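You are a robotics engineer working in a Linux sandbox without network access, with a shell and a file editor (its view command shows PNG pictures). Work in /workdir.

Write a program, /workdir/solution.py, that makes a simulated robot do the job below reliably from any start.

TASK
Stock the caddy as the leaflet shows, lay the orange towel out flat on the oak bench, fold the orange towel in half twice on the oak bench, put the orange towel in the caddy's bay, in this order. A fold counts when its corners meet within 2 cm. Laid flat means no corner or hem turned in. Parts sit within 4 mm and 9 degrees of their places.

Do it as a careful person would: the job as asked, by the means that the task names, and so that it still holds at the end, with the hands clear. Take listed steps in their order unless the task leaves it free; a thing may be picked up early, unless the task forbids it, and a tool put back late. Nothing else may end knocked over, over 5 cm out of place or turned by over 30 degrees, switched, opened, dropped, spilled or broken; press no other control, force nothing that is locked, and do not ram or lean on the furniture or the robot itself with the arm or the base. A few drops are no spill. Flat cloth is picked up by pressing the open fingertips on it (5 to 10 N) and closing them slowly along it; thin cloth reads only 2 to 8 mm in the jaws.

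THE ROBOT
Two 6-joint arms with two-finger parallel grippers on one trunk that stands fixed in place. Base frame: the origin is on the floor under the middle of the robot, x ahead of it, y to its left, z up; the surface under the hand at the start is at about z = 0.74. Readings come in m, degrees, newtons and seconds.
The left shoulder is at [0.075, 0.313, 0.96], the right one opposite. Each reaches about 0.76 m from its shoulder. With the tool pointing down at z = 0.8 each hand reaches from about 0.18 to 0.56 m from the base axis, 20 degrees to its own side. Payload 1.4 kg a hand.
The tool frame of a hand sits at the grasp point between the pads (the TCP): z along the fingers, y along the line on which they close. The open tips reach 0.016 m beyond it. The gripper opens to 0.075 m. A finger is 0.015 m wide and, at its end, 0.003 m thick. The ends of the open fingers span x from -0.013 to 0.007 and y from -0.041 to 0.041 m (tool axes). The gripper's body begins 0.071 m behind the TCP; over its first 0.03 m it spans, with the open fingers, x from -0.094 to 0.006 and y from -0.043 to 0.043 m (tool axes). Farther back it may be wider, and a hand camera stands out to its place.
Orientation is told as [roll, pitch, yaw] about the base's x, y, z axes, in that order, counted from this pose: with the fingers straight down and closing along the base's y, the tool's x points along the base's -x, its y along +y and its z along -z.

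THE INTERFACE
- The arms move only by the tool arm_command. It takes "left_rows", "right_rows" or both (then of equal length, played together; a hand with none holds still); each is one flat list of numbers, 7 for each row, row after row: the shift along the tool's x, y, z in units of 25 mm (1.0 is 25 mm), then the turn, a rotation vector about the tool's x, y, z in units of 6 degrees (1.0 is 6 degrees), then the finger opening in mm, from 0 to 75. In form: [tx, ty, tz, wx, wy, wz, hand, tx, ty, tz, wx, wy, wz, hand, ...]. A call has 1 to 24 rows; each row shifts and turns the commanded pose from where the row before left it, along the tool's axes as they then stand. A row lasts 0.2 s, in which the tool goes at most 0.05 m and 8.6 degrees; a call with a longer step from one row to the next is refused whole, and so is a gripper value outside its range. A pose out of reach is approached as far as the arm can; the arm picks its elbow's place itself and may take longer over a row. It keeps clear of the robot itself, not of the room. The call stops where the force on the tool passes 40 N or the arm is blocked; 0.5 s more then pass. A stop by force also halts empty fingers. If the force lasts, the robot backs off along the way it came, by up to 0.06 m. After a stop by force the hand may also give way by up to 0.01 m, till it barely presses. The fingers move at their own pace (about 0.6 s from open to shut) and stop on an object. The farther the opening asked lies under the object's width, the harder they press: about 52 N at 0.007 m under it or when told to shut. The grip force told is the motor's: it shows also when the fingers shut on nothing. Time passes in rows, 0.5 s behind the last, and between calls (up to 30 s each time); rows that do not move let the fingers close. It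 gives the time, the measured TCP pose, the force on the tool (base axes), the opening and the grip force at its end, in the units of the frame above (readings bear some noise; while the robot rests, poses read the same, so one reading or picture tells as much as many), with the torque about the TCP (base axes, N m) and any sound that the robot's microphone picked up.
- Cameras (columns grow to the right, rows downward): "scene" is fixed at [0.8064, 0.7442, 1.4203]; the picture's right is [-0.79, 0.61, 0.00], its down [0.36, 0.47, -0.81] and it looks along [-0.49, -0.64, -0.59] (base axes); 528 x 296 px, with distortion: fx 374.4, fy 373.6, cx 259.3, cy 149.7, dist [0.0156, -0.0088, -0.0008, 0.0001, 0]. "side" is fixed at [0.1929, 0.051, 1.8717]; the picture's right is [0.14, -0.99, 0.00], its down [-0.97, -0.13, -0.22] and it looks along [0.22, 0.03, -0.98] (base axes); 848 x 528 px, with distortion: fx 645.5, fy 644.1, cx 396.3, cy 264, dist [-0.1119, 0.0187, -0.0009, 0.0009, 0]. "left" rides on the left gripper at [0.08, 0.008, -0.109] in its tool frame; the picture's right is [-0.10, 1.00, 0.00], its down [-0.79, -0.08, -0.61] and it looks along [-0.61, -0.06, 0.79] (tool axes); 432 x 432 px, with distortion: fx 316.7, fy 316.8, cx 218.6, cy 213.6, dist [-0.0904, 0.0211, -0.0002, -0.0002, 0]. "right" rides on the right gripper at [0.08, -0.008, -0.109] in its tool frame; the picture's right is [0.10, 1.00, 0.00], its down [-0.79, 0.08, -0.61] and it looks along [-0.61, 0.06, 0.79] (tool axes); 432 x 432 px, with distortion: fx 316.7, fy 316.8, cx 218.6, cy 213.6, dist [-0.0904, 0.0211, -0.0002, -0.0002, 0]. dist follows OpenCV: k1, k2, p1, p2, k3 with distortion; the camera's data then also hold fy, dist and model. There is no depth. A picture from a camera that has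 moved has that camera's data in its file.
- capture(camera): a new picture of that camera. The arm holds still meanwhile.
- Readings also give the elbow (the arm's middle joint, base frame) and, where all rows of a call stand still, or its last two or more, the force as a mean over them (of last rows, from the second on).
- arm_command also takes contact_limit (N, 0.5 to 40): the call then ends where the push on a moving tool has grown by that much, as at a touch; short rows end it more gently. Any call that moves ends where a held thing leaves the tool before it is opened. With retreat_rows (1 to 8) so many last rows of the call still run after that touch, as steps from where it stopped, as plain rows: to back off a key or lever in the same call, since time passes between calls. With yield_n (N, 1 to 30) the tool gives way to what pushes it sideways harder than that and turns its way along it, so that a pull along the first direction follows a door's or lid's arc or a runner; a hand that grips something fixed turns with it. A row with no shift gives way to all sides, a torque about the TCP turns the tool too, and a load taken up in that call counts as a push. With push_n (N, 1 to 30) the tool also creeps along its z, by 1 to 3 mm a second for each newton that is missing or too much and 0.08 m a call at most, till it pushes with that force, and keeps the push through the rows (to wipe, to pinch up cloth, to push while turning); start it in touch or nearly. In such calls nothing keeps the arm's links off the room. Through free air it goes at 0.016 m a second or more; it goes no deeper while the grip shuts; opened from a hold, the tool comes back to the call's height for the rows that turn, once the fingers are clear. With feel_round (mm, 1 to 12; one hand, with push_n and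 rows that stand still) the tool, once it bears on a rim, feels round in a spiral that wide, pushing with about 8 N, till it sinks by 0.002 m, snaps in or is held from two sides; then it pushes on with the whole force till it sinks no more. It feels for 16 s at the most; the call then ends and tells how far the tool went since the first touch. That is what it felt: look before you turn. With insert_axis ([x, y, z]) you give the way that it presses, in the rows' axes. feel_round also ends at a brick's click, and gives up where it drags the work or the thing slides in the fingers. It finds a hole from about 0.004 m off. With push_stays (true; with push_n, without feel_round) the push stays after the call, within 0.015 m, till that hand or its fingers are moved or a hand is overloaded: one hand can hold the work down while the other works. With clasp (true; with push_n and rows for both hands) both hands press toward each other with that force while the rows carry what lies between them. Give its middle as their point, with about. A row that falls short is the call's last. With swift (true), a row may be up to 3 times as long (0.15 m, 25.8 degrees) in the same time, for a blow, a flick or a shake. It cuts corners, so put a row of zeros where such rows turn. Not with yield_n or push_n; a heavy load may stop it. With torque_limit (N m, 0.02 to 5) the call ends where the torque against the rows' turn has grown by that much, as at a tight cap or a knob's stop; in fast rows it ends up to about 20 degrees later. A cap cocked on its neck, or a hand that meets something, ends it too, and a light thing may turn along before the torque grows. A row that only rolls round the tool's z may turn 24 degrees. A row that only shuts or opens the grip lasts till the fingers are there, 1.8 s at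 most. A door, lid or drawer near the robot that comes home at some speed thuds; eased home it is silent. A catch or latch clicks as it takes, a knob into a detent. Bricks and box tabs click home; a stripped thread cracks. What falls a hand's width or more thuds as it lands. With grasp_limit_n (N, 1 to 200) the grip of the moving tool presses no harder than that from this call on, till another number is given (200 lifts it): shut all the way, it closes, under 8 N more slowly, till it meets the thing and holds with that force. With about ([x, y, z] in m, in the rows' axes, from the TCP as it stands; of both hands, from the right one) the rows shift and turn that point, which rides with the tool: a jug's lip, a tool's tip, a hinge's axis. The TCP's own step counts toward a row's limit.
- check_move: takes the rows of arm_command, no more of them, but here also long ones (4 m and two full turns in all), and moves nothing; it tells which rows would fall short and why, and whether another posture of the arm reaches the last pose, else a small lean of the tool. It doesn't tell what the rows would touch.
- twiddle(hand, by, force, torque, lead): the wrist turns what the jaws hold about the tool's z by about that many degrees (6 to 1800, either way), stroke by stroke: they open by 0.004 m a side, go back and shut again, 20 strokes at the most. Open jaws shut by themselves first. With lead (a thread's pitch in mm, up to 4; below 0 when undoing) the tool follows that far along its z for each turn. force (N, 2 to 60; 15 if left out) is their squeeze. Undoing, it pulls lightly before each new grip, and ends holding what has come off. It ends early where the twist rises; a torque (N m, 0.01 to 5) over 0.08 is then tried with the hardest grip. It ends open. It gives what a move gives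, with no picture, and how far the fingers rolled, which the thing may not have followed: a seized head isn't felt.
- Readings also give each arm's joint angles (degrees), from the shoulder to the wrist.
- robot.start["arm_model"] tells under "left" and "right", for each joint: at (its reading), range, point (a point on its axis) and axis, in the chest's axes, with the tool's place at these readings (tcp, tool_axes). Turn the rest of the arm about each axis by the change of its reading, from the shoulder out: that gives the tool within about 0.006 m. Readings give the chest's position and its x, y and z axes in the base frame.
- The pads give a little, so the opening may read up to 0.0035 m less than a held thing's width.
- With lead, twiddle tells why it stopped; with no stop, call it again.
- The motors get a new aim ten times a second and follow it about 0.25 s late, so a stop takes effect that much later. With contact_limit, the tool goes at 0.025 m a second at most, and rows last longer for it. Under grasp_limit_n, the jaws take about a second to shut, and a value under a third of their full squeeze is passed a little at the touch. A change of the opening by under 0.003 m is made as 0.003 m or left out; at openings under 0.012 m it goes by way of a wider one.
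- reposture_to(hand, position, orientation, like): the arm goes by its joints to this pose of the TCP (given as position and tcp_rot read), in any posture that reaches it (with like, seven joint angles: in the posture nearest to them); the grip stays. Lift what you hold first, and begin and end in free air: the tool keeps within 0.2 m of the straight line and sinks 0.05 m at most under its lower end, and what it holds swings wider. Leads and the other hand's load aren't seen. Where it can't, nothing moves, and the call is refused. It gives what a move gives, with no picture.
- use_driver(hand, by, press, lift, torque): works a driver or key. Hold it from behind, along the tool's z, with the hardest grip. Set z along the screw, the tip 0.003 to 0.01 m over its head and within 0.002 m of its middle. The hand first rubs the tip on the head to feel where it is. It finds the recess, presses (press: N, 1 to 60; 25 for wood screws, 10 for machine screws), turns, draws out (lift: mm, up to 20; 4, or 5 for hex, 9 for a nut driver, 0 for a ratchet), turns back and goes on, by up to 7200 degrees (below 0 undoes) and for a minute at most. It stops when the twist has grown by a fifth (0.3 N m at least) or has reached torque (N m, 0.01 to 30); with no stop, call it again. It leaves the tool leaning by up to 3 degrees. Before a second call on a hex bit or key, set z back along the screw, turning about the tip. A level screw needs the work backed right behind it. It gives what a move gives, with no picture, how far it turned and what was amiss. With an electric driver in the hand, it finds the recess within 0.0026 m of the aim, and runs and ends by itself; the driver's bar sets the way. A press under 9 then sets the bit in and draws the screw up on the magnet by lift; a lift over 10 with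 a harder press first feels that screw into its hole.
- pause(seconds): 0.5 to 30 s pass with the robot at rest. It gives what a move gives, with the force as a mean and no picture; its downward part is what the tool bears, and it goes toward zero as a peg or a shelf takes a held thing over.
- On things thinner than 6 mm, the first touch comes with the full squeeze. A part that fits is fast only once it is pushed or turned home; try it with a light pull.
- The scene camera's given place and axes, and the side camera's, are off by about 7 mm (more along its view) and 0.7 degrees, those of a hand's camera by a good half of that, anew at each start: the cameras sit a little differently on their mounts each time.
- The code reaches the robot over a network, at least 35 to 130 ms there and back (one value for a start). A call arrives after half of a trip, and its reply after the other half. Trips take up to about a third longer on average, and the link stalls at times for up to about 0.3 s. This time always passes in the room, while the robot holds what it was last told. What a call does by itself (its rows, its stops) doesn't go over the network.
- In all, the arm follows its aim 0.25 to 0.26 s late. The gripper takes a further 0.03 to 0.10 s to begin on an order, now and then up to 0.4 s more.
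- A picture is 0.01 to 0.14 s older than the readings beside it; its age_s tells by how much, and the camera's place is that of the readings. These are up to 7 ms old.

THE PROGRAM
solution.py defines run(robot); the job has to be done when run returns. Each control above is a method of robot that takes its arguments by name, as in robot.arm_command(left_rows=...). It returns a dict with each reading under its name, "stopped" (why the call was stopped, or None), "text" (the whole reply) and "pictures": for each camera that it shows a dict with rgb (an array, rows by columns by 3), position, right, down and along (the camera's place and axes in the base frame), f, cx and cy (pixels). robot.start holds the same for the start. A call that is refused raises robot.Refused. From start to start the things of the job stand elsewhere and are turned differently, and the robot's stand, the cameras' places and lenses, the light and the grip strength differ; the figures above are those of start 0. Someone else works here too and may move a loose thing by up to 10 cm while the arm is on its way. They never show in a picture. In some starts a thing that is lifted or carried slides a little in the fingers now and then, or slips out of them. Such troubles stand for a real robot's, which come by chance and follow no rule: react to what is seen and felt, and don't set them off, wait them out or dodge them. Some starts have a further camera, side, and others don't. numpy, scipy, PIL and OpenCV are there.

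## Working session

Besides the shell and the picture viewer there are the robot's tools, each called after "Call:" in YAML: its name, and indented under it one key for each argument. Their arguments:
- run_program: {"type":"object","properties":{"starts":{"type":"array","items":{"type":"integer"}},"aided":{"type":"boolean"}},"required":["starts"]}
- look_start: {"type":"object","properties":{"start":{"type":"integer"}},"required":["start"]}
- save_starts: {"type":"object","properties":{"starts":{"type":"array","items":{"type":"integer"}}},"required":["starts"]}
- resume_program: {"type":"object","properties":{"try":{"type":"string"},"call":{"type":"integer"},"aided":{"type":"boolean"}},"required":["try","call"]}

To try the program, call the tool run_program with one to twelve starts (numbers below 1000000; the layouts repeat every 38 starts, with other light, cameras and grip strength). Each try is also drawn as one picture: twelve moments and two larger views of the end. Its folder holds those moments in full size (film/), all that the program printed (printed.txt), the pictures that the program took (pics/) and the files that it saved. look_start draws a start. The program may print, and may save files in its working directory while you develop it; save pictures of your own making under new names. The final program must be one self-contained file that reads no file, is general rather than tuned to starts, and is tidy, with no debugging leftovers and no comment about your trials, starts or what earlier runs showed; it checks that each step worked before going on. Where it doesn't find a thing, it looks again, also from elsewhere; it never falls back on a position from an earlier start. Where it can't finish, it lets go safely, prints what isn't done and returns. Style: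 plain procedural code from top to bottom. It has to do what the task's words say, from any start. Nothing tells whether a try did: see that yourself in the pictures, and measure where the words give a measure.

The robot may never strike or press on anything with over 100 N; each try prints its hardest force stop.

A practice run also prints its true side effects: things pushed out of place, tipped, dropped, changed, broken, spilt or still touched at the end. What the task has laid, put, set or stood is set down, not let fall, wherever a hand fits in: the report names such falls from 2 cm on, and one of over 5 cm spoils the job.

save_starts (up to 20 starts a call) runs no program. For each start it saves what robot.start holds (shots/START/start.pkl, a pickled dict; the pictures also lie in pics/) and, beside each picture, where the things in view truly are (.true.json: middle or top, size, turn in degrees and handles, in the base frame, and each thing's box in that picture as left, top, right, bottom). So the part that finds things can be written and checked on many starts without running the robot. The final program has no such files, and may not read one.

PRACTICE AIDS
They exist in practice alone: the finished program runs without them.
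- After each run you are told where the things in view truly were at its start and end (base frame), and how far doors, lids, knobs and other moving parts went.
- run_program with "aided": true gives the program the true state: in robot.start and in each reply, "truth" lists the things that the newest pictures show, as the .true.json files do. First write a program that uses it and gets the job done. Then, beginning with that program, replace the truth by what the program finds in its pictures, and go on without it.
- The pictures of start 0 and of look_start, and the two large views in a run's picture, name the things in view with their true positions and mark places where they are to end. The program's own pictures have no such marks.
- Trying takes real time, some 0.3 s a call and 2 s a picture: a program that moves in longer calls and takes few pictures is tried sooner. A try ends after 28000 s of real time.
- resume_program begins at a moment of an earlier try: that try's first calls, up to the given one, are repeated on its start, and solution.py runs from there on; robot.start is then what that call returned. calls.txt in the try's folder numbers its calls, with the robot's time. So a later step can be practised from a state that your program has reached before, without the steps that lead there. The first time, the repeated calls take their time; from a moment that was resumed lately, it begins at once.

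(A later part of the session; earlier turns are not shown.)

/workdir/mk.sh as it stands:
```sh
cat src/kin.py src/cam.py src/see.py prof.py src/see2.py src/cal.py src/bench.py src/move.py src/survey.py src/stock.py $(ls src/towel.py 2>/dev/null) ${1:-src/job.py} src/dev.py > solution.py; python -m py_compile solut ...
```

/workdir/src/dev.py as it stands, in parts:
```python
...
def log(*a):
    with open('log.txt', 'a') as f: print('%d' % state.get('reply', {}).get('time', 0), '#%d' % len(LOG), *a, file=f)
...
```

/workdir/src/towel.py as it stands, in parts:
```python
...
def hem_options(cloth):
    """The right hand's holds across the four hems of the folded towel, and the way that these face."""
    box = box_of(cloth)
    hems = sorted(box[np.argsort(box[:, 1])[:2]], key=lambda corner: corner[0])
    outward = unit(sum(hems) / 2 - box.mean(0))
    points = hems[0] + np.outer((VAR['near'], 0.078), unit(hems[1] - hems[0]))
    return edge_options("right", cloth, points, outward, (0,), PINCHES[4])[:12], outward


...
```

```bash
cd /workdir && sed -i 's/PINCHES\[4\])\[:12\], outward/PINCHES[4]), outward/' src/towel.py && sh mk.sh && export OMP_NUM_THREADS=1 && Q=1 NEAR=.04 python t55.py 35 4 | sed 's/.*f2/f2/'; python -m pyflakes solution.py 2>/dev/null | head
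```

```text
f2 5/-98 sc32/6 hem6 stow 8 yaw-12 t42/42 l22 way-4[42, 42, 42, 42, 42, 42] sc32/4 11s
f2 6/-98 sc32/6 hem6 stow 11 yaw-6 t18/18 l12 way-26[18, 18, 18, 18, 18, 18] sc32/5 13s
```

Call:
run_program:
  starts: [118,125,129,130,131,132,133,137,138,144,149,151]
  aided: true

```text
start 118: the program ran to its end; ended at 208 s after 122 calls; force stops 0; side effects: none; picture: runs/035_start118/film.png
truly, at the start (base frame, m): grey cleaning caddy middle [0.535, -0.339, 0.754], turned -27.0 degrees; blue screen spray middle [0.577, 0.373, 0.808], turned -88.0 degrees; red air blower middle [0.502, 0.369, 0.808], turned -88.0 degrees; white swab tube middle [0.515, 0.297, 0.787], turned -88.0 degrees; yellow key brush middle [0.763, 0.344, 0.794], turned -41.0 degrees; green gel tub middle [0.407, 0.365, 0.772], turned -88.0 degrees; purple lube bottle middle [0.387, 0.292, 0.786], turned -88.0 degrees; pink keycap puller middle [0.45, 0.295, 0.798], turned -88.0 degrees; orange towel middle [0.505, 0.096, 0.757], its own corners [[0.467, 0.139, 0.743], [0.412, 0.014, 0.747], [0.612, 0.052, 0.743], [0.584, 0.235, 0.745]], 42% lying open; oak bench top [0.707, 0.03, 0.74], turned -90.0 degrees; caddy's bay top [0.508, -0.391, 0.746], turned -27.0 degrees; beige supplies tray middle [0.483, 0.334, 0.746], turned -88.0 degrees
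truly, at the end (base frame, m): grey cleaning caddy middle [0.535, -0.339, 0.754], turned -27.0 degrees; blue screen spray middle [0.577, 0.373, 0.808], turned -88.0 degrees; red air blower middle [0.502, 0.369, 0.808], turned -88.0 degrees; white swab tube middle [0.515, 0.297, 0.787], turned -88.0 degrees; yellow key brush middle [0.801, 0.364, 0.754], turned -61.0 degrees; green gel tub middle [0.407, 0.365, 0.772], turned -88.0 degrees; purple lube bottle middle [0.387, 0.292, 0.786], turned -88.0 degrees; pink keycap puller middle [0.45, 0.295, 0.798], turned -88.0 degrees; orange towel middle [0.505, 0.096, 0.757], its own corners [[0.467, 0.139, 0.743], [0.412, 0.014, 0.747], [0.612, 0.052, 0.743], [0.584, 0.235, 0.745]], 42% lying open; oak bench top [0.707, 0.03, 0.74], turned -90.0 degrees; caddy's bay top [0.508, -0.391, 0.746], turned -27.0 degrees; beige supplies tray middle [0.483, 0.334, 0.746], turned -88.0 degrees; light tiles lead middle [0.542, -0.637, 1.012]; light tiles plug middle [0.6, -0.623, 1.0], turned -180.0 degrees
not done: stock the yellow supply, stock the white supply, stock the red supply, stock the blue supply, stock the pink supply, stock the purple supply, stock the green supply, lay the towel flat, fold the towel twice, put the towel in the bay

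start 125: the program ran to its end; ended at 1756 s after 1054 calls; force stops 0; side effects: none; picture: runs/035_start125/film.png
truly, at the start (base frame, m): grey cleaning caddy middle [0.321, -0.293, 0.754], turned -4.0 degrees; blue screen spray middle [0.419, 0.29, 0.808], turned -82.0 degrees; red air blower middle [0.345, 0.278, 0.808], turned -82.0 degrees; white swab tube middle [0.364, 0.208, 0.787], turned -82.0 degrees; yellow key brush middle [0.519, 0.219, 0.794], turned -75.0 degrees; green gel tub middle [0.251, 0.265, 0.772], turned -82.0 degrees; purple lube bottle middle [0.237, 0.191, 0.786], turned -82.0 degrees; pink keycap puller middle [0.3, 0.199, 0.798], turned -82.0 degrees; orange towel middle [0.414, 0.012, 0.758], its own corners [[0.378, 0.051, 0.743], [0.303, -0.049, 0.75], [0.549, -0.05, 0.743], [0.5, 0.14, 0.744]], 38% lying open; oak bench top [0.557, -0.07, 0.74], turned -90.0 degrees; caddy's bay top [0.317, -0.351, 0.746], turned -4.0 degrees; beige supplies tray middle [0.329, 0.242, 0.746], turned -82.0 degrees; caddy leaflet middle [0.734, -0.18, 0.873], turned -73.0 degrees
truly, at the end (base frame, m): grey cleaning caddy middle [0.322, -0.293, 0.754], turned -4.0 degrees; blue screen spray middle [0.242, -0.154, 0.81], turned -72.0 degrees; red air blower middle [0.307, -0.16, 0.81], turned 138.0 degrees; white swab tube middle [0.369, -0.164, 0.789], turned -56.0 degrees; yellow key brush middle [0.425, -0.168, 0.8], turned -136.0 degrees; green gel tub middle [0.265, -0.214, 0.774], turned 131.0 degrees; purple lube bottle middle [0.338, -0.217, 0.788], turned -106.0 degrees; pink keycap puller middle [0.396, -0.224, 0.8], turned 14.0 degrees; orange towel middle [0.304, 0.079, 0.746], its own corners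 [[0.22, -0.068, 0.753], [0.228, -0.076, 0.743], [0.238, 0.234, 0.754], [0.251, 0.231, 0.764]], 50% lying open; oak bench top [0.557, -0.07, 0.74], turned -90.0 degrees; caddy's bay top [0.317, -0.351, 0.746], turned -4.0 degrees; beige supplies tray middle [0.33, 0.38, 0.746], turned -82.0 degrees; light tiles lead middle [0.392, -0.737, 1.012]; light tiles plug middle [0.45, -0.723, 1.0], turned -180.0 degrees

start 129: the program ran to its end; ended at 1777 s after 1179 calls; force stops 2, the hardest at 40 N; side effects: none; picture: runs/035_start129/film.png
truly, at the start (base frame, m): grey cleaning caddy middle [0.419, -0.312, 0.754], turned -106.0 degrees; blue screen spray middle [0.493, 0.368, 0.808], turned -88.0 degrees; red air blower middle [0.418, 0.364, 0.808], turned -88.0 degrees; white swab tube middle [0.43, 0.292, 0.787], turned -88.0 degrees; yellow key brush middle [0.665, 0.283, 0.794], turned 91.0 degrees; green gel tub middle [0.323, 0.361, 0.772], turned -88.0 degrees; purple lube bottle middle [0.302, 0.288, 0.786], turned -88.0 degrees; pink keycap puller middle [0.365, 0.29, 0.798], turned -88.0 degrees; orange towel middle [0.411, 0.1, 0.757], its own corners [[0.373, 0.139, 0.743], [0.335, 0.001, 0.747], [0.536, 0.054, 0.743], [0.476, 0.247, 0.744]], 40% lying open; oak bench top [0.607, 0.03, 0.74], turned -90.0 degrees; caddy's bay top [0.363, -0.296, 0.746], turned -106.0 degrees; beige supplies tray middle [0.399, 0.329, 0.746], turned -88.0 degrees
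truly, at the end (base frame, m): grey cleaning caddy middle [0.419, -0.312, 0.754], turned -106.0 degrees; blue screen spray middle [0.57, -0.264, 0.81], turned -163.0 degrees; red air blower middle [0.553, -0.327, 0.81], turned -127.0 degrees; white swab tube middle [0.535, -0.384, 0.789], turned -152.0 degrees; yellow key brush middle [0.521, -0.438, 0.8], turned -24.0 degrees; green gel tub middle [0.512, -0.272, 0.774], turned 101.0 degrees; purple lube bottle middle [0.491, -0.343, 0.788], turned 80.0 degrees; pink keycap puller middle [0.474, -0.399, 0.8], turned 146.0 degrees; orange towel middle [0.352, -0.292, 0.76], its own corners [[0.259, -0.336, 0.769], [0.266, -0.353, 0.749], [0.279, -0.351, 0.755], [0.269, -0.365, 0.749]], 27% lying open; oak bench top [0.607, 0.03, 0.74], turned -90.0 degrees; caddy's bay top [0.363, -0.296, 0.746], turned -106.0 degrees; beige supplies tray middle [0.399, 0.329, 0.746], turned -88.0 degrees; light tiles lead middle [0.442, -0.637, 1.012]; light tiles plug middle [0.5, -0.623, 1.0], turned -180.0 degrees

start 130: the program ran to its end; ended at 1295 s after 846 calls; force stops 4, the hardest at 40 N; side effects: none; picture: runs/035_start130/film.png
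truly, at the start (base frame, m): grey cleaning caddy middle [0.461, -0.405, 0.754], turned -104.0 degrees; blue screen spray middle [0.474, 0.333, 0.808], turned -98.0 degrees; red air blower middle [0.399, 0.341, 0.808], turned -98.0 degrees; white swab tube middle [0.399, 0.269, 0.787], turned -98.0 degrees; yellow key brush middle [0.565, 0.28, 0.794], turned -75.0 degrees; green gel tub middle [0.305, 0.355, 0.772], turned -98.0 degrees; purple lube bottle middle [0.272, 0.287, 0.786], turned -98.0 degrees; pink keycap puller middle [0.335, 0.278, 0.798], turned -98.0 degrees; orange towel middle [0.398, 0.02, 0.758], its own corners [[0.376, 0.066, 0.743], [0.29, -0.033, 0.751], [0.491, -0.07, 0.743], [0.505, 0.116, 0.744]], 37% lying open; oak bench top [0.607, -0.02, 0.74], turned -90.0 degrees; caddy's bay top [0.405, -0.39, 0.746], turned -104.0 degrees; beige supplies tray middle [0.375, 0.311, 0.746], turned -98.0 degrees
truly, at the end (base frame, m): grey cleaning caddy middle [0.462, -0.405, 0.754], turned -104.0 degrees; blue screen spray middle [0.612, -0.351, 0.81], turned -160.0 degrees; red air blower middle [0.597, -0.414, 0.81], turned -168.0 degrees; white swab tube middle [0.581, -0.474, 0.789], turned 61.0 degrees; yellow key brush middle [0.568, -0.527, 0.8], turned 165.0 degrees; green gel tub middle [0.551, -0.36, 0.774], turned 100.0 degrees; purple lube bottle middle [0.534, -0.434, 0.788], turned 138.0 degrees; pink keycap puller middle [0.52, -0.49, 0.8], turned 132.0 degrees; orange towel middle [0.388, -0.415, 0.757], its own corners [[0.299, -0.448, 0.771], [0.3, -0.467, 0.749], [0.3, -0.472, 0.754], [0.296, -0.47, 0.762]], 27% lying open; oak bench top [0.607, -0.02, 0.74], turned -90.0 degrees; caddy's bay top [0.405, -0.39, 0.746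], turned -104.0 degrees; beige supplies tray middle [0.374, 0.311, 0.746], turned -98.0 degrees; light tiles plug middle [0.5, -0.673, 1.0], turned -180.0 degrees; light tiles lead middle [0.442, -0.687, 1.012]
done

start 131: the program ran to its end; ended at 1838 s after 1168 calls; force stops 0; side effects: none; picture: runs/035_start131/film.png
truly, at the start (base frame, m): grey cleaning caddy middle [0.462, -0.335, 0.754], turned 6.0 degrees; blue screen spray middle [0.545, 0.306, 0.808], turned -81.0 degrees; red air blower middle [0.471, 0.291, 0.808], turned -81.0 degrees; white swab tube middle [0.493, 0.222, 0.787], turned -81.0 degrees; yellow key brush middle [0.556, 0.235, 0.798], turned -81.0 degrees; green gel tub middle [0.377, 0.276, 0.772], turned -81.0 degrees; purple lube bottle middle [0.366, 0.201, 0.786], turned -81.0 degrees; pink keycap puller middle [0.428, 0.211, 0.798], turned -81.0 degrees; orange towel middle [0.514, 0.012, 0.758], its own corners [[0.478, 0.051, 0.743], [0.403, -0.049, 0.75], [0.649, -0.05, 0.743], [0.6, 0.14, 0.744]], 38% lying open; oak bench top [0.658, -0.07, 0.74], turned -90.0 degrees; caddy's bay top [0.469, -0.393, 0.746], turned 6.0 degrees; beige supplies tray middle [0.457, 0.255, 0.746], turned -81.0 degrees
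truly, at the end (base frame, m): grey cleaning caddy middle [0.462, -0.335, 0.754], turned 6.0 degrees; blue screen spray middle [0.362, -0.213, 0.81], turned -176.0 degrees; red air blower middle [0.424, -0.205, 0.81], turned -146.0 degrees; white swab tube middle [0.486, -0.2, 0.789], turned -154.0 degrees; yellow key brush middle [0.541, -0.193, 0.8], turned -97.0 degrees; green gel tub middle [0.39, -0.265, 0.774], turned 121.0 degrees; purple lube bottle middle [0.463, -0.258, 0.788], turned 104.0 degrees; pink keycap puller middle [0.522, -0.25, 0.8], turned 157.0 degrees; orange towel middle [0.351, 0.067, 0.746], its own corners [[0.288, -0.081, 0.75], [0.277, -0.091, 0.743], [0.272, 0.223, 0.743], [0.279, 0.213, 0.763]], 51% lying open; oak bench top [0.658, -0.07, 0.74], turned -90.0 degrees; caddy's bay top [0.469, -0.393, 0.746], turned 6.0 degrees; beige supplies tray middle [0.46, 0.361, 0.746], turned -81.0 degrees; light tiles lead middle [0.492, -0.737, 1.012]; light tiles plug middle [0.55, -0.723, 1.0], turned -180.0 degrees

start 132: the program ran to its end; ended at 1581 s after 1041 calls; force stops 2, the hardest at 40 N; side effects: none; picture: runs/035_start132/film.png
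truly, at the start (base frame, m): grey cleaning caddy middle [0.511, -0.36, 0.754], turned 14.0 degrees; blue screen spray middle [0.533, 0.421, 0.808], turned -79.0 degrees; red air blower middle [0.46, 0.404, 0.808], turned -79.0 degrees; white swab tube middle [0.484, 0.335, 0.787], turned -79.0 degrees; yellow key brush middle [0.569, 0.294, 0.794], turned 179.0 degrees; green gel tub middle [0.367, 0.385, 0.772], turned -79.0 degrees; purple lube bottle middle [0.358, 0.31, 0.786], turned -79.0 degrees; pink keycap puller middle [0.42, 0.323, 0.798], turned -79.0 degrees; orange towel middle [0.476, 0.091, 0.755], its own corners [[0.436, 0.134, 0.743], [0.39, 0.0, 0.743], [0.594, 0.056, 0.743], [0.55, 0.248, 0.745]], 46% lying open; oak bench top [0.658, 0.03, 0.74], turned -90.0 degrees; caddy's bay top [0.525, -0.417, 0.746], turned 14.0 degrees; beige supplies tray middle [0.447, 0.367, 0.746], turned -79.0 degrees
truly, at the end (base frame, m): grey cleaning caddy middle [0.511, -0.36, 0.754], turned 14.0 degrees; blue screen spray middle [0.395, -0.252, 0.81], turned 174.0 degrees; red air blower middle [0.457, -0.237, 0.81], turned -157.0 degrees; white swab tube middle [0.517, -0.223, 0.789], turned -174.0 degrees; yellow key brush middle [0.57, -0.21, 0.8], turned 90.0 degrees; green gel tub middle [0.432, -0.301, 0.774], turned 107.0 degrees; purple lube bottle middle [0.504, -0.283, 0.788], turned 91.0 degrees; pink keycap puller middle [0.558, -0.271, 0.8], turned 118.0 degrees; orange towel middle [0.506, -0.452, 0.76], its own corners [[0.46, -0.535, 0.76], [0.465, -0.544, 0.777], [0.463, -0.544, 0.786], [0.446, -0.531, 0.775]], 27% lying open; oak bench top [0.658, 0.03, 0.74], turned -90.0 degrees; caddy's bay top [0.525, -0.417, 0.746], turned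 14.0 degrees; light tiles plug middle [0.55, -0.623, 1.0], turned -180.0 degrees; light tiles lead middle [0.492, -0.637, 1.012]; beige supplies tray middle [0.447, 0.367, 0.746], turned -79.0 degrees
not done: lay the towel flat, fold the towel twice, put the towel in the bay

start 133: the program ran to its end; ended at 1761 s after 1204 calls; force stops 1, the hardest at 40 N; side effects: none; picture: runs/035_start133/film.png
truly, at the start (base frame, m): grey cleaning caddy middle [0.46, -0.437, 0.754], turned 75.0 degrees; blue screen spray middle [0.502, 0.319, 0.808], turned -94.0 degrees; red air blower middle [0.427, 0.322, 0.808], turned -94.0 degrees; white swab tube middle [0.432, 0.25, 0.787], turned -94.0 degrees; yellow key brush middle [0.497, 0.247, 0.798], turned -94.0 degrees; green gel tub middle [0.333, 0.33, 0.772], turned -94.0 degrees; purple lube bottle middle [0.304, 0.259, 0.786], turned -94.0 degrees; pink keycap puller middle [0.367, 0.255, 0.798], turned -94.0 degrees; orange towel middle [0.379, 0.061, 0.758], its own corners [[0.346, 0.096, 0.743], [0.278, 0.0, 0.748], [0.483, -0.015, 0.743], [0.442, 0.181, 0.743]], 38% lying open; oak bench top [0.607, -0.02, 0.74], turned -90.0 degrees; caddy's bay top [0.517, -0.452, 0.746], turned 75.0 degrees; beige supplies tray middle [0.405, 0.29, 0.746], turned -94.0 degrees
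truly, at the end (base frame, m): grey cleaning caddy middle [0.46, -0.437, 0.754], turned 75.0 degrees; blue screen spray middle [0.31, -0.488, 0.81], turned 99.0 degrees; red air blower middle [0.328, -0.428, 0.81], turned -160.0 degrees; white swab tube middle [0.344, -0.368, 0.789], turned 133.0 degrees; yellow key brush middle [0.358, -0.314, 0.8], turned -130.0 degrees; green gel tub middle [0.37, -0.479, 0.774], turned 131.0 degrees; purple lube bottle middle [0.39, -0.408, 0.788], turned 159.0 degrees; pink keycap puller middle [0.406, -0.351, 0.8], turned 166.0 degrees; orange towel middle [0.52, -0.443, 0.761], its own corners [[0.429, -0.503, 0.762], [0.474, -0.489, 0.749], [0.437, -0.515, 0.749], [0.44, -0.53, 0.749]], 28% lying open; oak bench top [0.607, -0.02, 0.74], turned -90.0 degrees; caddy's bay top [0.517, -0.452, 0.746], turned 75.0 degrees; light tiles plug middle [0.5, -0.673, 1.0], turned -180.0 degrees; light tiles lead middle [0.442, -0.687, 1.012]; beige supplies tray middle [0.407, 0.347, 0.746], turned -95.0 degrees

start 137: the program ran to its end; ended at 1743 s after 1115 calls; force stops 4, the hardest at 40 N; side effects: none; picture: runs/035_start137/film.png
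truly, at the start (base frame, m): grey cleaning caddy middle [0.428, -0.438, 0.754], turned -12.0 degrees; blue screen spray middle [0.5, 0.267, 0.808], turned -91.0 degrees; red air blower middle [0.425, 0.266, 0.808], turned -91.0 degrees; white swab tube middle [0.434, 0.194, 0.787], turned -91.0 degrees; yellow key brush middle [0.543, 0.127, 0.794], turned 95.0 degrees; green gel tub middle [0.33, 0.268, 0.772], turned -91.0 degrees; purple lube bottle middle [0.306, 0.196, 0.786], turned -91.0 degrees; pink keycap puller middle [0.369, 0.195, 0.798], turned -91.0 degrees; orange towel middle [0.464, -0.038, 0.758], its own corners [[0.428, 0.001, 0.743], [0.353, -0.099, 0.75], [0.599, -0.1, 0.743], [0.55, 0.09, 0.744]], 38% lying open; oak bench top [0.607, -0.12, 0.74], turned -90.0 degrees; caddy's bay top [0.416, -0.495, 0.746], turned -12.0 degrees; beige supplies tray middle [0.404, 0.233, 0.746], turned -91.0 degrees
truly, at the end (base frame, m): grey cleaning caddy middle [0.429, -0.438, 0.754], turned -12.0 degrees; blue screen spray middle [0.371, -0.291, 0.81], turned 160.0 degrees; red air blower middle [0.432, -0.303, 0.81], turned 172.0 degrees; white swab tube middle [0.493, -0.317, 0.789], turned 168.0 degrees; yellow key brush middle [0.545, -0.329, 0.8], turned -48.0 degrees; green gel tub middle [0.382, -0.352, 0.774], turned 32.0 degrees; purple lube bottle middle [0.454, -0.367, 0.788], turned 4.0 degrees; pink keycap puller middle [0.511, -0.378, 0.8], turned 104.0 degrees; orange towel middle [0.396, -0.509, 0.759], its own corners [[0.329, -0.433, 0.764], [0.376, -0.406, 0.749], [0.331, -0.427, 0.749], [0.321, -0.432, 0.749]], 29% lying open; oak bench top [0.607, -0.12, 0.74], turned -90.0 degrees; caddy's bay top [0.417, -0.495, 0.746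], turned -12.0 degrees; beige supplies tray middle [0.403, 0.233, 0.746], turned -91.0 degrees; light tiles lead middle [0.442, -0.787, 1.012]; light tiles plug middle [0.5, -0.773, 1.0], turned -180.0 degrees
not done: lay the towel flat, fold the towel twice, put the towel in the bay

start 138: the program ran to its end; ended at 1343 s after 878 calls; force stops 1, the hardest at 40 N; side effects: none; picture: runs/035_start138/film.png
truly, at the start (base frame, m): grey cleaning caddy middle [0.416, -0.301, 0.754], turned -2.0 degrees; blue screen spray middle [0.466, 0.337, 0.808], turned -84.0 degrees; red air blower middle [0.392, 0.327, 0.808], turned -84.0 degrees; white swab tube middle [0.409, 0.256, 0.787], turned -84.0 degrees; yellow key brush middle [0.657, 0.223, 0.794], turned -113.0 degrees; green gel tub middle [0.298, 0.317, 0.772], turned -84.0 degrees; purple lube bottle middle [0.282, 0.243, 0.786], turned -84.0 degrees; pink keycap puller middle [0.345, 0.25, 0.798], turned -84.0 degrees; orange towel middle [0.405, 0.076, 0.757], its own corners [[0.371, 0.122, 0.743], [0.312, -0.006, 0.748], [0.523, 0.021, 0.743], [0.463, 0.215, 0.743]], 41% lying open; oak bench top [0.607, -0.02, 0.74], turned -90.0 degrees; caddy's bay top [0.414, -0.36, 0.746], turned -2.0 degrees; beige supplies tray middle [0.376, 0.291, 0.746], turned -84.0 degrees
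truly, at the end (base frame, m): grey cleaning caddy middle [0.416, -0.301, 0.754], turned -2.0 degrees; blue screen spray middle [0.333, -0.165, 0.81], turned 170.0 degrees; red air blower middle [0.395, -0.168, 0.81], turned -138.0 degrees; white swab tube middle [0.459, -0.171, 0.789], turned -175.0 degrees; yellow key brush middle [0.514, -0.173, 0.8], turned 170.0 degrees; green gel tub middle [0.354, -0.224, 0.774], turned 68.0 degrees; purple lube bottle middle [0.429, -0.224, 0.788], turned -144.0 degrees; pink keycap puller middle [0.485, -0.227, 0.8], turned 107.0 degrees; orange towel middle [0.423, -0.367, 0.761], its own corners [[0.477, -0.445, 0.775], [0.437, -0.389, 0.748], [0.488, -0.442, 0.749], [0.503, -0.435, 0.753]], 27% lying open; oak bench top [0.607, -0.02, 0.74], turned -90.0 degrees; caddy's bay top [0.414, -0.36, 0.746], turned -2.0 degrees; beige supplies tray middle [0.376, 0.357, 0.746], turned -85.0 degrees; light tiles plug middle [0.5, -0.673, 1.0], turned -180.0 degrees; light tiles lead middle [0.442, -0.687, 1.012]
stopped: Refused('75.1 is not a number from 0 to 75')
not done: lay the towel flat, fold the towel twice, put the towel in the bay

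start 144: the program ran to its end; ended at 1774 s after 1181 calls; force stops 1, the hardest at 40 N; side effects: none; picture: runs/035_start144/film.png
truly, at the start (base frame, m): grey cleaning caddy middle [0.365, -0.455, 0.754], turned -20.0 degrees; blue screen spray middle [0.418, 0.277, 0.808], turned -90.0 degrees; red air blower middle [0.343, 0.275, 0.808], turned -90.0 degrees; white swab tube middle [0.353, 0.203, 0.787], turned -90.0 degrees; yellow key brush middle [0.594, 0.223, 0.794], turned 152.0 degrees; green gel tub middle [0.248, 0.276, 0.772], turned -90.0 degrees; purple lube bottle middle [0.225, 0.204, 0.786], turned -90.0 degrees; pink keycap puller middle [0.288, 0.204, 0.798], turned -90.0 degrees; orange towel middle [0.373, 0.031, 0.758], its own corners [[0.337, 0.072, 0.743], [0.285, -0.056, 0.747], [0.481, -0.003, 0.743], [0.416, 0.16, 0.761]], 40% lying open; oak bench top [0.557, -0.07, 0.74], turned -90.0 degrees; caddy's bay top [0.345, -0.51, 0.746], turned -20.0 degrees; beige supplies tray middle [0.323, 0.242, 0.746], turned -90.0 degrees; caddy leaflet middle [0.688, -0.026, 0.873], turned -90.0 degrees
truly, at the end (base frame, m): grey cleaning caddy middle [0.365, -0.455, 0.754], turned -20.0 degrees; blue screen spray middle [0.327, -0.302, 0.81], turned 169.0 degrees; red air blower middle [0.387, -0.322, 0.81], turned -177.0 degrees; white swab tube middle [0.445, -0.344, 0.789], turned -168.0 degrees; yellow key brush middle [0.496, -0.362, 0.8], turned 67.0 degrees; green gel tub middle [0.331, -0.362, 0.774], turned 157.0 degrees; purple lube bottle middle [0.401, -0.388, 0.788], turned -57.0 degrees; pink keycap puller middle [0.454, -0.408, 0.8], turned 142.0 degrees; orange towel middle [0.39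, 0.029, 0.744], its own corners [[0.509, 0.168, 0.743], [0.473, -0.133, 0.743], [0.225, -0.113, 0.743], [0.25, 0.201, 0.743]], 91% lying open; oak bench top [0.557, -0.07, 0.74], turned -90.0 degrees; caddy's bay top [0.345, -0.51, 0.746], turned -20.0 degrees; beige supplies tray middle [0.325, 0.338, 0.746], turned -90.0 degrees; light tiles lead middle [0.392, -0.737, 1.012]; light tiles plug middle [0.45, -0.723, 1.0], turned -180.0 degrees

start 149: the program ran to its end; ended at 1793 s after 1117 calls; force stops 0; side effects: none; picture: runs/035_start149/film.png
truly, at the start (base frame, m): grey cleaning caddy middle [0.455, -0.198, 0.754], turned -4.0 degrees; blue screen spray middle [0.522, 0.362, 0.808], turned -89.0 degrees; red air blower middle [0.448, 0.359, 0.808], turned -89.0 degrees; white swab tube middle [0.458, 0.287, 0.787], turned -89.0 degrees; yellow key brush middle [0.632, 0.306, 0.794], turned -163.0 degrees; green gel tub middle [0.353, 0.358, 0.772], turned -89.0 degrees; purple lube bottle middle [0.33, 0.286, 0.786], turned -89.0 degrees; pink keycap puller middle [0.393, 0.287, 0.798], turned -89.0 degrees; orange towel middle [0.483, 0.093, 0.758], its own corners [[0.45, 0.14, 0.743], [0.387, 0.013, 0.748], [0.599, 0.037, 0.743], [0.561, 0.221, 0.745]], 40% lying open; oak bench top [0.658, 0.03, 0.74], turned -90.0 degrees; caddy's bay top [0.45, -0.256, 0.746], turned -4.0 degrees; beige supplies tray middle [0.428, 0.325, 0.746], turned -89.0 degrees
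truly, at the end (base frame, m): grey cleaning caddy middle [0.455, -0.198, 0.754], turned -4.0 degrees; blue screen spray middle [0.378, -0.06, 0.81], turned 154.0 degrees; red air blower middle [0.439, -0.063, 0.81], turned -141.0 degrees; white swab tube middle [0.503, -0.069, 0.789], turned 168.0 degrees; yellow key brush middle [0.558, -0.073, 0.8], turned 120.0 degrees; green gel tub middle [0.397, -0.118, 0.774], turned 80.0 degrees; purple lube bottle middle [0.472, -0.122, 0.788], turned -121.0 degrees; pink keycap puller middle [0.529, -0.126, 0.8], turned -169.0 degrees; orange towel middle [0.438, 0.189, 0.744], its own corners [[0.578, 0.014, 0.743], [0.606, 0.328, 0.746], [0.294, 0.358, 0.745], [0.296, 0.059, 0.774]], 98% lying open; oak bench top [0.658, 0.03, 0.74], turned -90.0 degrees; caddy's bay top [0.45, -0.256, 0.746], turned -4.0 degrees; beige supplies tray middle [0.429, 0.491, 0.746], turned -90.0 degrees; light tiles lead middle [0.492, -0.637, 1.012]; light tiles plug middle [0.55, -0.623, 1.0], turned -180.0 degrees

start 151: the program ran to its end; ended at 1326 s after 949 calls; force stops 1, the hardest at 40 N; side effects: none; picture: runs/035_start151/film.png
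truly, at the start (base frame, m): grey cleaning caddy middle [0.543, -0.425, 0.754], turned 17.0 degrees; blue screen spray middle [0.581, 0.316, 0.808], turned -91.0 degrees; red air blower middle [0.506, 0.316, 0.808], turned -91.0 degrees; white swab tube middle [0.514, 0.244, 0.787], turned -91.0 degrees; yellow key brush middle [0.668, 0.168, 0.794], turned 67.0 degrees; green gel tub middle [0.411, 0.318, 0.772], turned -91.0 degrees; purple lube bottle middle [0.386, 0.246, 0.786], turned -91.0 degrees; pink keycap puller middle [0.449, 0.245, 0.798], turned -91.0 degrees; orange towel middle [0.517, 0.009, 0.757], its own corners [[0.485, 0.053, 0.743], [0.427, -0.076, 0.743], [0.635, -0.047, 0.743], [0.576, 0.146, 0.743]], 40% lying open; oak bench top [0.707, -0.07, 0.74], turned -90.0 degrees; caddy's bay top [0.56, -0.481, 0.746], turned 17.0 degrees; beige supplies tray middle [0.485, 0.282, 0.746], turned -91.0 degrees
truly, at the end (base frame, m): grey cleaning caddy middle [0.543, -0.425, 0.754], turned 17.0 degrees; blue screen spray middle [0.422, -0.323, 0.81], turned 180.0 degrees; red air blower middle [0.482, -0.306, 0.81], turned -163.0 degrees; white swab tube middle [0.542, -0.288, 0.789], turned -161.0 degrees; yellow key brush middle [0.594, -0.272, 0.8], turned -25.0 degrees; green gel tub middle [0.46, -0.37, 0.774], turned 99.0 degrees; purple lube bottle middle [0.532, -0.348, 0.788], turned 89.0 degrees; pink keycap puller middle [0.587, -0.332, 0.8], turned -136.0 degrees; orange towel middle [0.55, -0.499, 0.759], its own corners [[0.491, -0.58, 0.766], [0.492, -0.588, 0.749], [0.512, -0.598, 0.749], [0.515, -0.597, 0.756]], 27% lying open; oak bench top [0.707, -0.07, 0.74], turned -90.0 degrees; caddy's bay top [0.56, -0.481, 0.746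], turned 17.0 degrees; light tiles lead middle [0.542, -0.737, 1.012]; light tiles plug middle [0.6, -0.723, 1.0], turned -180.0 degrees; beige supplies tray middle [0.484, 0.285, 0.746], turned -92.0 degrees
not done: lay the towel flat, fold the towel twice, put the towel in the bay
```

```bash
cd /workdir; cat > t56.py <<'EOF'
import sys,re,glob,json,numpy as np
run=sys.argv[1]
for f in sorted(glob.glob('runs/%s_start*/log.txt'%run), key=lambda s:int(re.search(r'start(\d+)',s).group(1))):
    s=int(re.search(r'start(\d+)',f).group(1)); out=[]; last=None; stage=0
    for l in open(f):
        w=l.split()
        if len(w)<3 or not w[0].isdigit(): continue
        if w[2]=='TOWEL':
            c=np.array(json.loads(re.search(r'\[\[.*?\]\]',l).group(0)))[:,:2]; rest=l.split(']]')[1].split()
            D=np.linalg.norm(c[:,None]-c[None],axis=2)
            if w[3]=='seen':
                if stage==1: out.append('F1(%d,%d)'%tuple(sorted(D[np.triu_indices(4,1)])[:2]))
                elif stage==2: out.append('F2(%d)'%D.max())
                elif stage==3: out.append('S(%d)'%(D.max()))
                elif stage==4: out.append('Sh(%d)'%(D.max()))
                else: out.append(rest[0])
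                stage=0
            if w[3]=='end': out.append('END(%d)'%D.max()); stage=0
        elif w[2]=='fold1': stage=1
        elif w[2]=='fold2': stage=2
        elif w[2]=='shove': stage=4
        elif w[2]=='stow': stage=3
        elif w[2]=='TEST' and w[3]!='shove': out.append('<%s %s %s>'%(w[3][0],w[4][2:],w[5]))
        elif w[2]=='PINCH': out.append('x')
        elif w[2]=='THICK': out.append('th')
        elif w[2]=='IN': out.append('way')
        elif w[2]=='PUT': out.append('PD')
        elif w[2]=='draw': out.append('DO')
        elif w[2]=='MARK' and w[3]=='stocked': out.append('@'+w[0])
        elif w[2]=='ROUND': out.append('|%s|'%('OK' if 'None' in l else 'no'))
    print(s,s%38,' '.join(out))
EOF
python t56.py 035; python t57.py 035 | cut -c1-200; grep -h -A12 Traceback runs/035_start*/log.txt | grep -E "Error|Refused|line" | grep -v -E "in (run|do_job|<lambda>|snap|see_towel|see_layers)$" | head -20
```

```text
118 4 
125 11 @1001 0.38 0.66 x 0.67 x 0.67 x 0.67 x 0.69 DO 0.34 0.71 0.98
129 15 @628 0.4 0.94 x 0.92 x 0.91 x 0.94 0.93 1.0 x F1(305,307) F1(9,19) F2(25) <b 04 0> S(27) Sh(32) <b 078 32> S(31) <r 04 32> END(30) 0.27 |no| 0.27 DO way x 0.27 DO way x 0.27 DO way x 0.27 DO way x 0.27 DO way x 0.27 DO way x 0.27 DO way x
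130 16 @673 0.37 0.97 0.96 1.0 F1(3,10) F2(20) <b 078 32> S(18) <b 04 32> S(18) <r 078 0> END(24) |OK|
131 17 @629 0.38 0.91 0.81 x 0.81 0.94 x 0.94 x 0.94 x 0.94 0.99 F1(7,32) |no| 0.51 0.51 0.51 0.99
132 18 @621 0.46 0.77 x 0.77 0.98 F1(14,15) F2(20) <b 078 0> S(21) Sh(21) <b 04 0> S(27) <r 078 32> END(23) 0.27 |no| 0.27 DO way x 0.27 DO way x 0.27 DO way x 0.27 DO way x 0.27 DO way x 0.27 DO way x 0.27 DO way x 0.27 DO way x 0.27 DO way x 0.27 DO way x 0.27 DO way x 0.27 DO way x 0.27 DO way x 0.27 DO way x 0.27 DO way x 0.27 DO way x 0.27 DO way x 0.27 DO way x 0.27 DO way x 0.27 DO way x |no|
133 19 @579 0.38 0.93 x 0.91 0.85 x 0.82 0.86 x 0.87 0.99 F1(6,12) F2(29) <b 04 0> S(36) <b 078 32> S(58) <r 04 32> END(53) 0.28 |no| 0.28 DO way x 0.28 DO way x 0.28 DO way x 0.28 DO way x 0.28 DO way x 0.28 DO way x 0.28 DO way x 0.28 DO way x 0.28 DO way x 0.28 DO way x 0.28 DO way x 0.28 DO way x 0.28 DO way x 0.28 DO way x 0.28 DO way x
137 23 @670 0.38 0.94 0.91 0.99 1.0 F1(5,13) F2(19) <b 04 0> S(18) <b 078 32> S(34) <r 04 32> END(60) 0.29 |no| 0.29 DO way x 0.29 DO way x 0.29 DO way x 0.29 DO way x 0.29 DO way x 0.29 DO way x 0.29 DO way x 0.29 DO way x 0.29 DO way x 0.29 DO way x 0.29 DO way x 0.29 DO way x 0.29 DO way x 0.29 DO way x 0.29 DO way x 0.29 DO way x 0.29 DO way x 0.29 DO way x 0.29 DO way x 0.29 DO way x |no|
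138 24 @620 0.41 x 0.46 0.9 0.98 F1(6,8) F2(26) Sh(26) <b 04 32> S(92) <r 078 0> END(80) 0.27 |no| 0.27 DO way x 0.27 DO way x
144 30 @625 0.4 0.7 0.92 0.96 0.96 1.0 F1(5,19) F2(30) |no| 0.27 DO 0.37 0.68 0.91 x 0.9 0.91
149 35 @620 0.4 0.92 0.92 0.94 0.61 x 0.59 0.8 x 0.8 0.91 0.97 0.98 0.95
151 37 @599 0.4 0.97 F1(12,16) F2(32) <b 04 32> S(26) <b 078 0> S(82) <r 04 0> END(29) 0.27 |no| 0.27 DO way x 0.27 DO way x 0.27 DO way x 0.27 DO way x 0.27 DO way x 0.27 DO way x 0.27 DO way x 0.27 DO way x 0.27 DO way x 0.27 DO way x 0.27 DO way x 0.27 DO way x 0.27 DO way x 0.27 DO way x 0.27 DO way x 0.27 DO way x 0.27 DO way x 0.27 DO way x 0.27 DO way x 0.27 DO way x |no|
129 l w 8.0 m 42 d 45 res -7 inset 9 along [-3, 15, -11] lat [15, 10, 8] latpred 10 off 36 hold [ 8.  6. -8.] down 0.7659 [ 9. 12. 22.] top 0.783
130 l w 8.7 m 48 d 58 res 0 inset 9 along [-1, 11, -9] lat [2, 11, 9] latpred 8 off 37 hold [-6. 12. -8.] down 0.7646 [-6.  0. 22.] top 0.771
132 l w 9.9 m 47 d 40 res -7 inset 10 along [2, 14, 0] lat [16, 14, 2] latpred 6 off 43 hold [-10.  12.  -8.] down 0.7678 [-10.  -0.  11.] top 0.791
133 l w 6.6 m 47 d 38 res -5 inset 12 along [7, 26, 3] lat [3, 13, 8] latpred 19 off 38 hold [ 1. 12. -8.] down 0.7671 [ 1. 13. 22.] top 0.776
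137 l w 8.7 m 38 d 33 res -11 inset 8 along [0, 13, -6] lat [3, 13, 8] latpred 12 off 33 hold [-11.  12.  -8.] down 0.7669 [12. 12. 21.] top 0.776
138 l w 12.4 m 42 d 47 res -4 inset 8 along [-3, 15, -10] lat [-2, 3, -6] latpred -6 off 47 hold [ 3.  0. -8.] down 0.768 [ 3.  0. 11.] top 0.772
144 l w 8.7 m 44 d 47 res -18 inset 6 along [-5, 7, -21] lat [2, 26, 15] latpred 5 off 43 hold [ 1. 12. -8.] down 0.7658 [ 1. 12. 21.] top 0.775
151 l w 6.3 m 47 d 43 res -22 inset 14 along [5, 6, -19] lat [8, 14, -7] latpred 0 off 41 hold [ 6. 12. -8.] down 0.7651 [ 6. 36. 21.] top 0.778
  File "solution.py", line 2511, in fold_twice
  File "solution.py", line 2231, in lay_flat
  File "solution.py", line 2511, in fold_twice
  File "solution.py", line 2231, in lay_flat
  File "solution.py", line 2239, in lay_flat
  File "solution.py", line 2182, in draw_out
  File "solution.py", line 2231, in lay_flat
  File "solution.py", line 2231, in lay_flat
```

```bash
cd /workdir && grep -v -E " (move|nudge) " runs/035_start118/log.txt | cut -c1-230 | tail -50
```

```text
76 #18 gripped yellow 0.0262
80 #18 plan left yellow 12.7 (61, 0.066, 15.6, 16.0, 0.0217)
80 #18 plan right yellow 15.0 (40, 0.058, 16.0, 16.0, 0.0106)
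80 #18 travel l 0.0 0.005 [0.026 0.057]
85 #19 pick yellow None
85 #19 travel l 0.0 0.029 [0.056 0.062]
87 #20 pick yellow None
87 #20 travel l 0.0 0.014 [0.064 0.06 ]
91 #21 pick yellow None
91 #21 travel l 0.0 0.02 [0.06  0.042]
94 #22 travel l 0.0 0.03 [0.039 0.112]
96 #23 travel l 0.0 0.04 [0.108 0.14 ]
99 #24 travel l 0.0 0.016 [0.139 0.085]
101 #25 travel l 0.0 0.015 [0.081 0.075]
104 #25 travel r 0.0 0.02 [0.071 0.042]
105 #26 travel r 0.0 0.037 [0.042 0.18 ]
107 #27 travel r 0.0 0.048 [0.185 0.189]
109 #28 travel r 0.0 0.021 [0.188 0.085]
112 #29 travel r 0.0 0.021 [0.082 0.075]
115 #29 travel l 0.0 0.029 [0.074 0.052]
116 #30 travel l 0.0 0.034 [0.052 0.133]
118 #31 travel l 0.0 0.015 [0.129 0.139]
122 #32 travel l 0.0 0.015 [0.141 0.136]
129 #33 travel l 0.0 0.022 [0.134 0.075]
132 #33 travel r 0.0 0.03 [0.075 0.052]
134 #34 travel r 0.0 0.041 [0.051 0.079]
136 #35 travel r 0.0 0.022 [0.078 0.152]
140 #36 travel r 0.0 0.022 [0.149 0.154]
147 #37 travel r 0.0 0.027 [0.156 0.075]
150 #37 travel l 0.0 0.02 [0.073 0.042]
152 #38 travel l 0.0 0.03 [0.039 0.112]
154 #39 travel l 0.0 0.04 [0.108 0.14 ]
156 #40 travel l 0.0 0.016 [0.141 0.085]
158 #41 travel l 0.0 0.017 [0.082 0.075]
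161 #41 travel r 0.0 0.02 [0.075 0.042]
162 #42 travel r 0.0 0.036 [0.04 0.18]
165 #43 travel r 0.0 0.047 [0.183 0.189]
167 #44 travel r 0.0 0.021 [0.186 0.085]
169 #45 travel r 0.0 0.022 [0.084 0.075]
172 #45 travel l 0.0 0.029 [0.077 0.052]
174 #46 travel l 0.0 0.034 [0.05  0.133]
176 #47 travel l 0.0 0.015 [0.129 0.139]
180 #48 travel l 0.0 0.015 [0.141 0.136]
187 #49 travel l 0.0 0.02 [0.135 0.075]
190 #49 travel r 0.0 0.03 [0.075 0.052]
192 #50 travel r 0.0 0.04 [0.051 0.079]
194 #51 travel r 0.0 0.022 [0.079 0.152]
198 #52 travel r 0.0 0.022 [0.149 0.154]
205 #53 travel r 0.0 0.027 [0.156 0.075]
208 #53 END real 401 cpu 33
```

```bash
cd /workdir && cat > t62.py <<'EOF'
import sys,re,glob,json,numpy as np
def nums(s): return np.array([float(x) for x in re.findall(r'-?\d+\.?\d*(?:e-?\d+)?',s)])
for run in sys.argv[1:]:
  rows=[]
  for f in sorted(glob.glob('runs/%s_start*/log.txt'%run)):
    s=int(re.search(r'start(\d+)',f).group(1)); mode=None; P={}; plan=None; area=0; pend=[]
    for l in open(f):
        w=l.split()
        if len(w)<3 or not w[0].isdigit(): continue
        if w[2]=='pair': mode='lay'
        elif w[2] in('fold1','fold2','stow','draw','shove'): mode=None
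        elif w[2]=='TOWEL' and w[3]=='seen': area=float(l.split(']]')[1].split()[0]); pend=[]
        elif mode and w[2]=='pressed': P[w[3]]=nums(' '.join(w[4:]))[:9]
        elif mode and w[2]=='closed': c=nums(' '.join(w[4:]))[:10]; r=[s,w[0],w[1],w[3][0],area,P[w[3]],c,None]; rows.append(r); pend.append(r)
        elif mode and w[2]=='PINCH':
            for r,x in zip(pend,nums(' '.join(w[4:]))): r[7]=x
  ok=[r for r in rows if r[7] is None or r[7]>.0016]; bad=[r for r in rows if r[7] is not None and r[7]<=.0016]
  print(run,len(ok),len(bad),'ok: dz %.1f F %.1f / closed dz %.1f F %.1f'%tuple(np.median([[r[5][2],r[5][8],r[6][2],r[6][8]] for r in ok],0)), 'w',np.percentile([r[6][9]*1000 for r in ok],[10,50,90]))
  for r in bad: print('  ',*r[:5],r[5][:3],r[5][8],'|',r[6][:3],r[6][8],r[6][9]*1000,r[7]*1000)
EOF
python t62.py 034 035; grep -v -E " (move|nudge) " runs/035_start118/log.txt | cut -c1-230 | head -32
```

```text
034 147 11 ok: dz 0.6 F 9.6 / closed dz 0.5 F 9.9 w [3.56 4.2  7.22]
   76 951 #120 l 0.51 [-0.7 -1.2  2.2] 10.0 | [-1.6 -5.2  1.9] 9.5 0.0 0.0
   76 1109 #132 r 0.49 [ 0.6 -1.8  3.2] 9.6 | [2.3 0.1 3.5] 10.3 0.0 0.0
   76 1479 #156 l 0.42 [-0.8 -0.2  4.3] 9.1 | [  2.6 -10.9   4.1] 12.4 5.4 0.0
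   78 1082 #132 r 0.5 [1.8 0.1 2.6] 11.5 | [5.6 4.8 3.1] 10.7 2.5 0.0
   79 1646 #196 l 0.49 [-1.7  0.9  2.2] 8.0 | [-3.2  1.4  1.2] 10.0 0.0 0.0
   82 763 #103 r 0.82 [0.6 1.5 1.2] 10.2 | [1.3 1.8 0.9] 10.0 5.2 0.0
   82 905 #115 r 0.9 [-10.4 -20.4  10.1] -1.3 | [-11.5 -22.6  10.2] -0.5 0.0 0.0
   82 1211 #137 r 0.82 [-0.1  0.5  0.6] 9.1 | [ 0.2  5.4 -0.2] 9.6 1.5 0.0
   83 752 #100 r 0.91 [-1.2 -0.8  0.3] 7.7 | [ 0.4  2.9 -0. ] 10.2 0.0 0.0
   85 1180 #141 r 0.27 [-1.5 -2.8 -1.2] 3.5 | [-4.5 -7.1 -5.7] 2.1 1.1 1.0
   90 767 #100 r 0.91 [2.5 0.7 0.9] 8.3 | [2.4 4.8 0.3] 10.9 0.0 0.0
035 104 8 ok: dz 0.2 F 9.6 / closed dz -0.1 F 10.4 w [3.73 4.2  6.87]
   125 1366 #142 l 0.67 [ 2.7  0.8 -0.1] 9.5 | [ 4.7 -3.3 -0.3] 12.8 0.0 0.0
   129 797 #105 r 0.94 [-3.  -2.3 -2.3] 9.5 | [-5.3 -0.  -3.3] 13.2 1.4 0.0
   129 865 #111 r 0.92 [-2.   0.  -2.7] 10.6 | [-4.   4.6 -2.4] 10.5 0.3 0.0
   133 762 #103 l 0.93 [ 1.3 -0.   0.7] 7.5 | [2.1 2.3 0.6] 9.7 0.0 0.0
   133 924 #115 l 0.85 [ 1.5 -0.8 -0.3] 9.8 | [-4.7 -1.3  0.5] 10.8 0.0 0.0
   138 716 #100 r 0.41 [ 5.6  3.  -0.4] 11.6 | [8.6 0.5 0.6] 10.8 0.0 0.0
   144 1553 #171 l 0.91 [ 0.1  0.2 -0.6] 8.9 | [-2.6 -5.7 -1.4] 13.7 0.0 0.0
   149 1117 #124 l 0.61 [ 1.4  1.7 -2.5] 8.4 | [ 0.3  1.3 -2.5] 9.6 0.0 0.0
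8 #8 travel r 0.0 0.014 [0.09  0.075]
15 #8 travel l 0.0 0.015 [0.084 0.094]
18 #9 travel l 0.0 0.051 [0.089 0.073]
22 #10 travel l 0.0 0.049 [0.073 0.101]
25 #11 travel l 0.0 0.045 [0.104 0.067]
28 #12 travel l 0.0 0.033 [0.07  0.075]
31 #12 travel r 0.0 0.043 [0.071 0.096]
34 #13 travel r 0.0 0.06 [0.094 0.084]
37 #14 travel r 0.0 0.057 [0.085 0.096]
40 #15 travel r 0.0 0.034 [0.096 0.092]
44 #16 travel r 0.0 0.038 [0.092 0.075]
47 #16 survey 4 {'caddy': 'err[-1.3 -1.1  0. ] tilt 0', 'yellow': 'err[-5.3  0.1  0. ] tilt 0', 'white': 'err[ 0.1  0.2 -4. ] tilt 0', 'red': 'err[-0.3  0.3 -4. ] tilt 0', 'blue': 'err[ 0.2  1.2 -4. ] tilt 0', 'pink': 'err[-1.9  0
47 #16 plan left yellow 12.7 (61, 0.066, 15.6, 16.0, 0.0217)
47 #16 plan right yellow 15.0 (40, 0.058, 16.0, 16.0, 0.0106)
47 #16 travel l 0.0 0.01 [0.078 0.062]
70 #17 pick yellow m0.94 n97 err[-6.2 -0.8 -1. ] tilt 0
70 #17 travel l 0.0 0.005 [0.07  0.027]
73 #18 again yellow m0.90 n66 err[-6.6  0.1 -2.8] tilt 0
76 #18 gripped yellow 0.0262
80 #18 plan left yellow 12.7 (61, 0.066, 15.6, 16.0, 0.0217)
80 #18 plan right yellow 15.0 (40, 0.058, 16.0, 16.0, 0.0106)
80 #18 travel l 0.0 0.005 [0.026 0.057]
85 #19 pick yellow None
85 #19 travel l 0.0 0.029 [0.056 0.062]
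87 #20 pick yellow None
87 #20 travel l 0.0 0.014 [0.064 0.06 ]
91 #21 pick yellow None
91 #21 travel l 0.0 0.02 [0.06  0.042]
94 #22 travel l 0.0 0.03 [0.039 0.112]
96 #23 travel l 0.0 0.04 [0.108 0.14 ]
99 #24 travel l 0.0 0.016 [0.139 0.085]
101 #25 travel l 0.0 0.015 [0.081 0.075]
```

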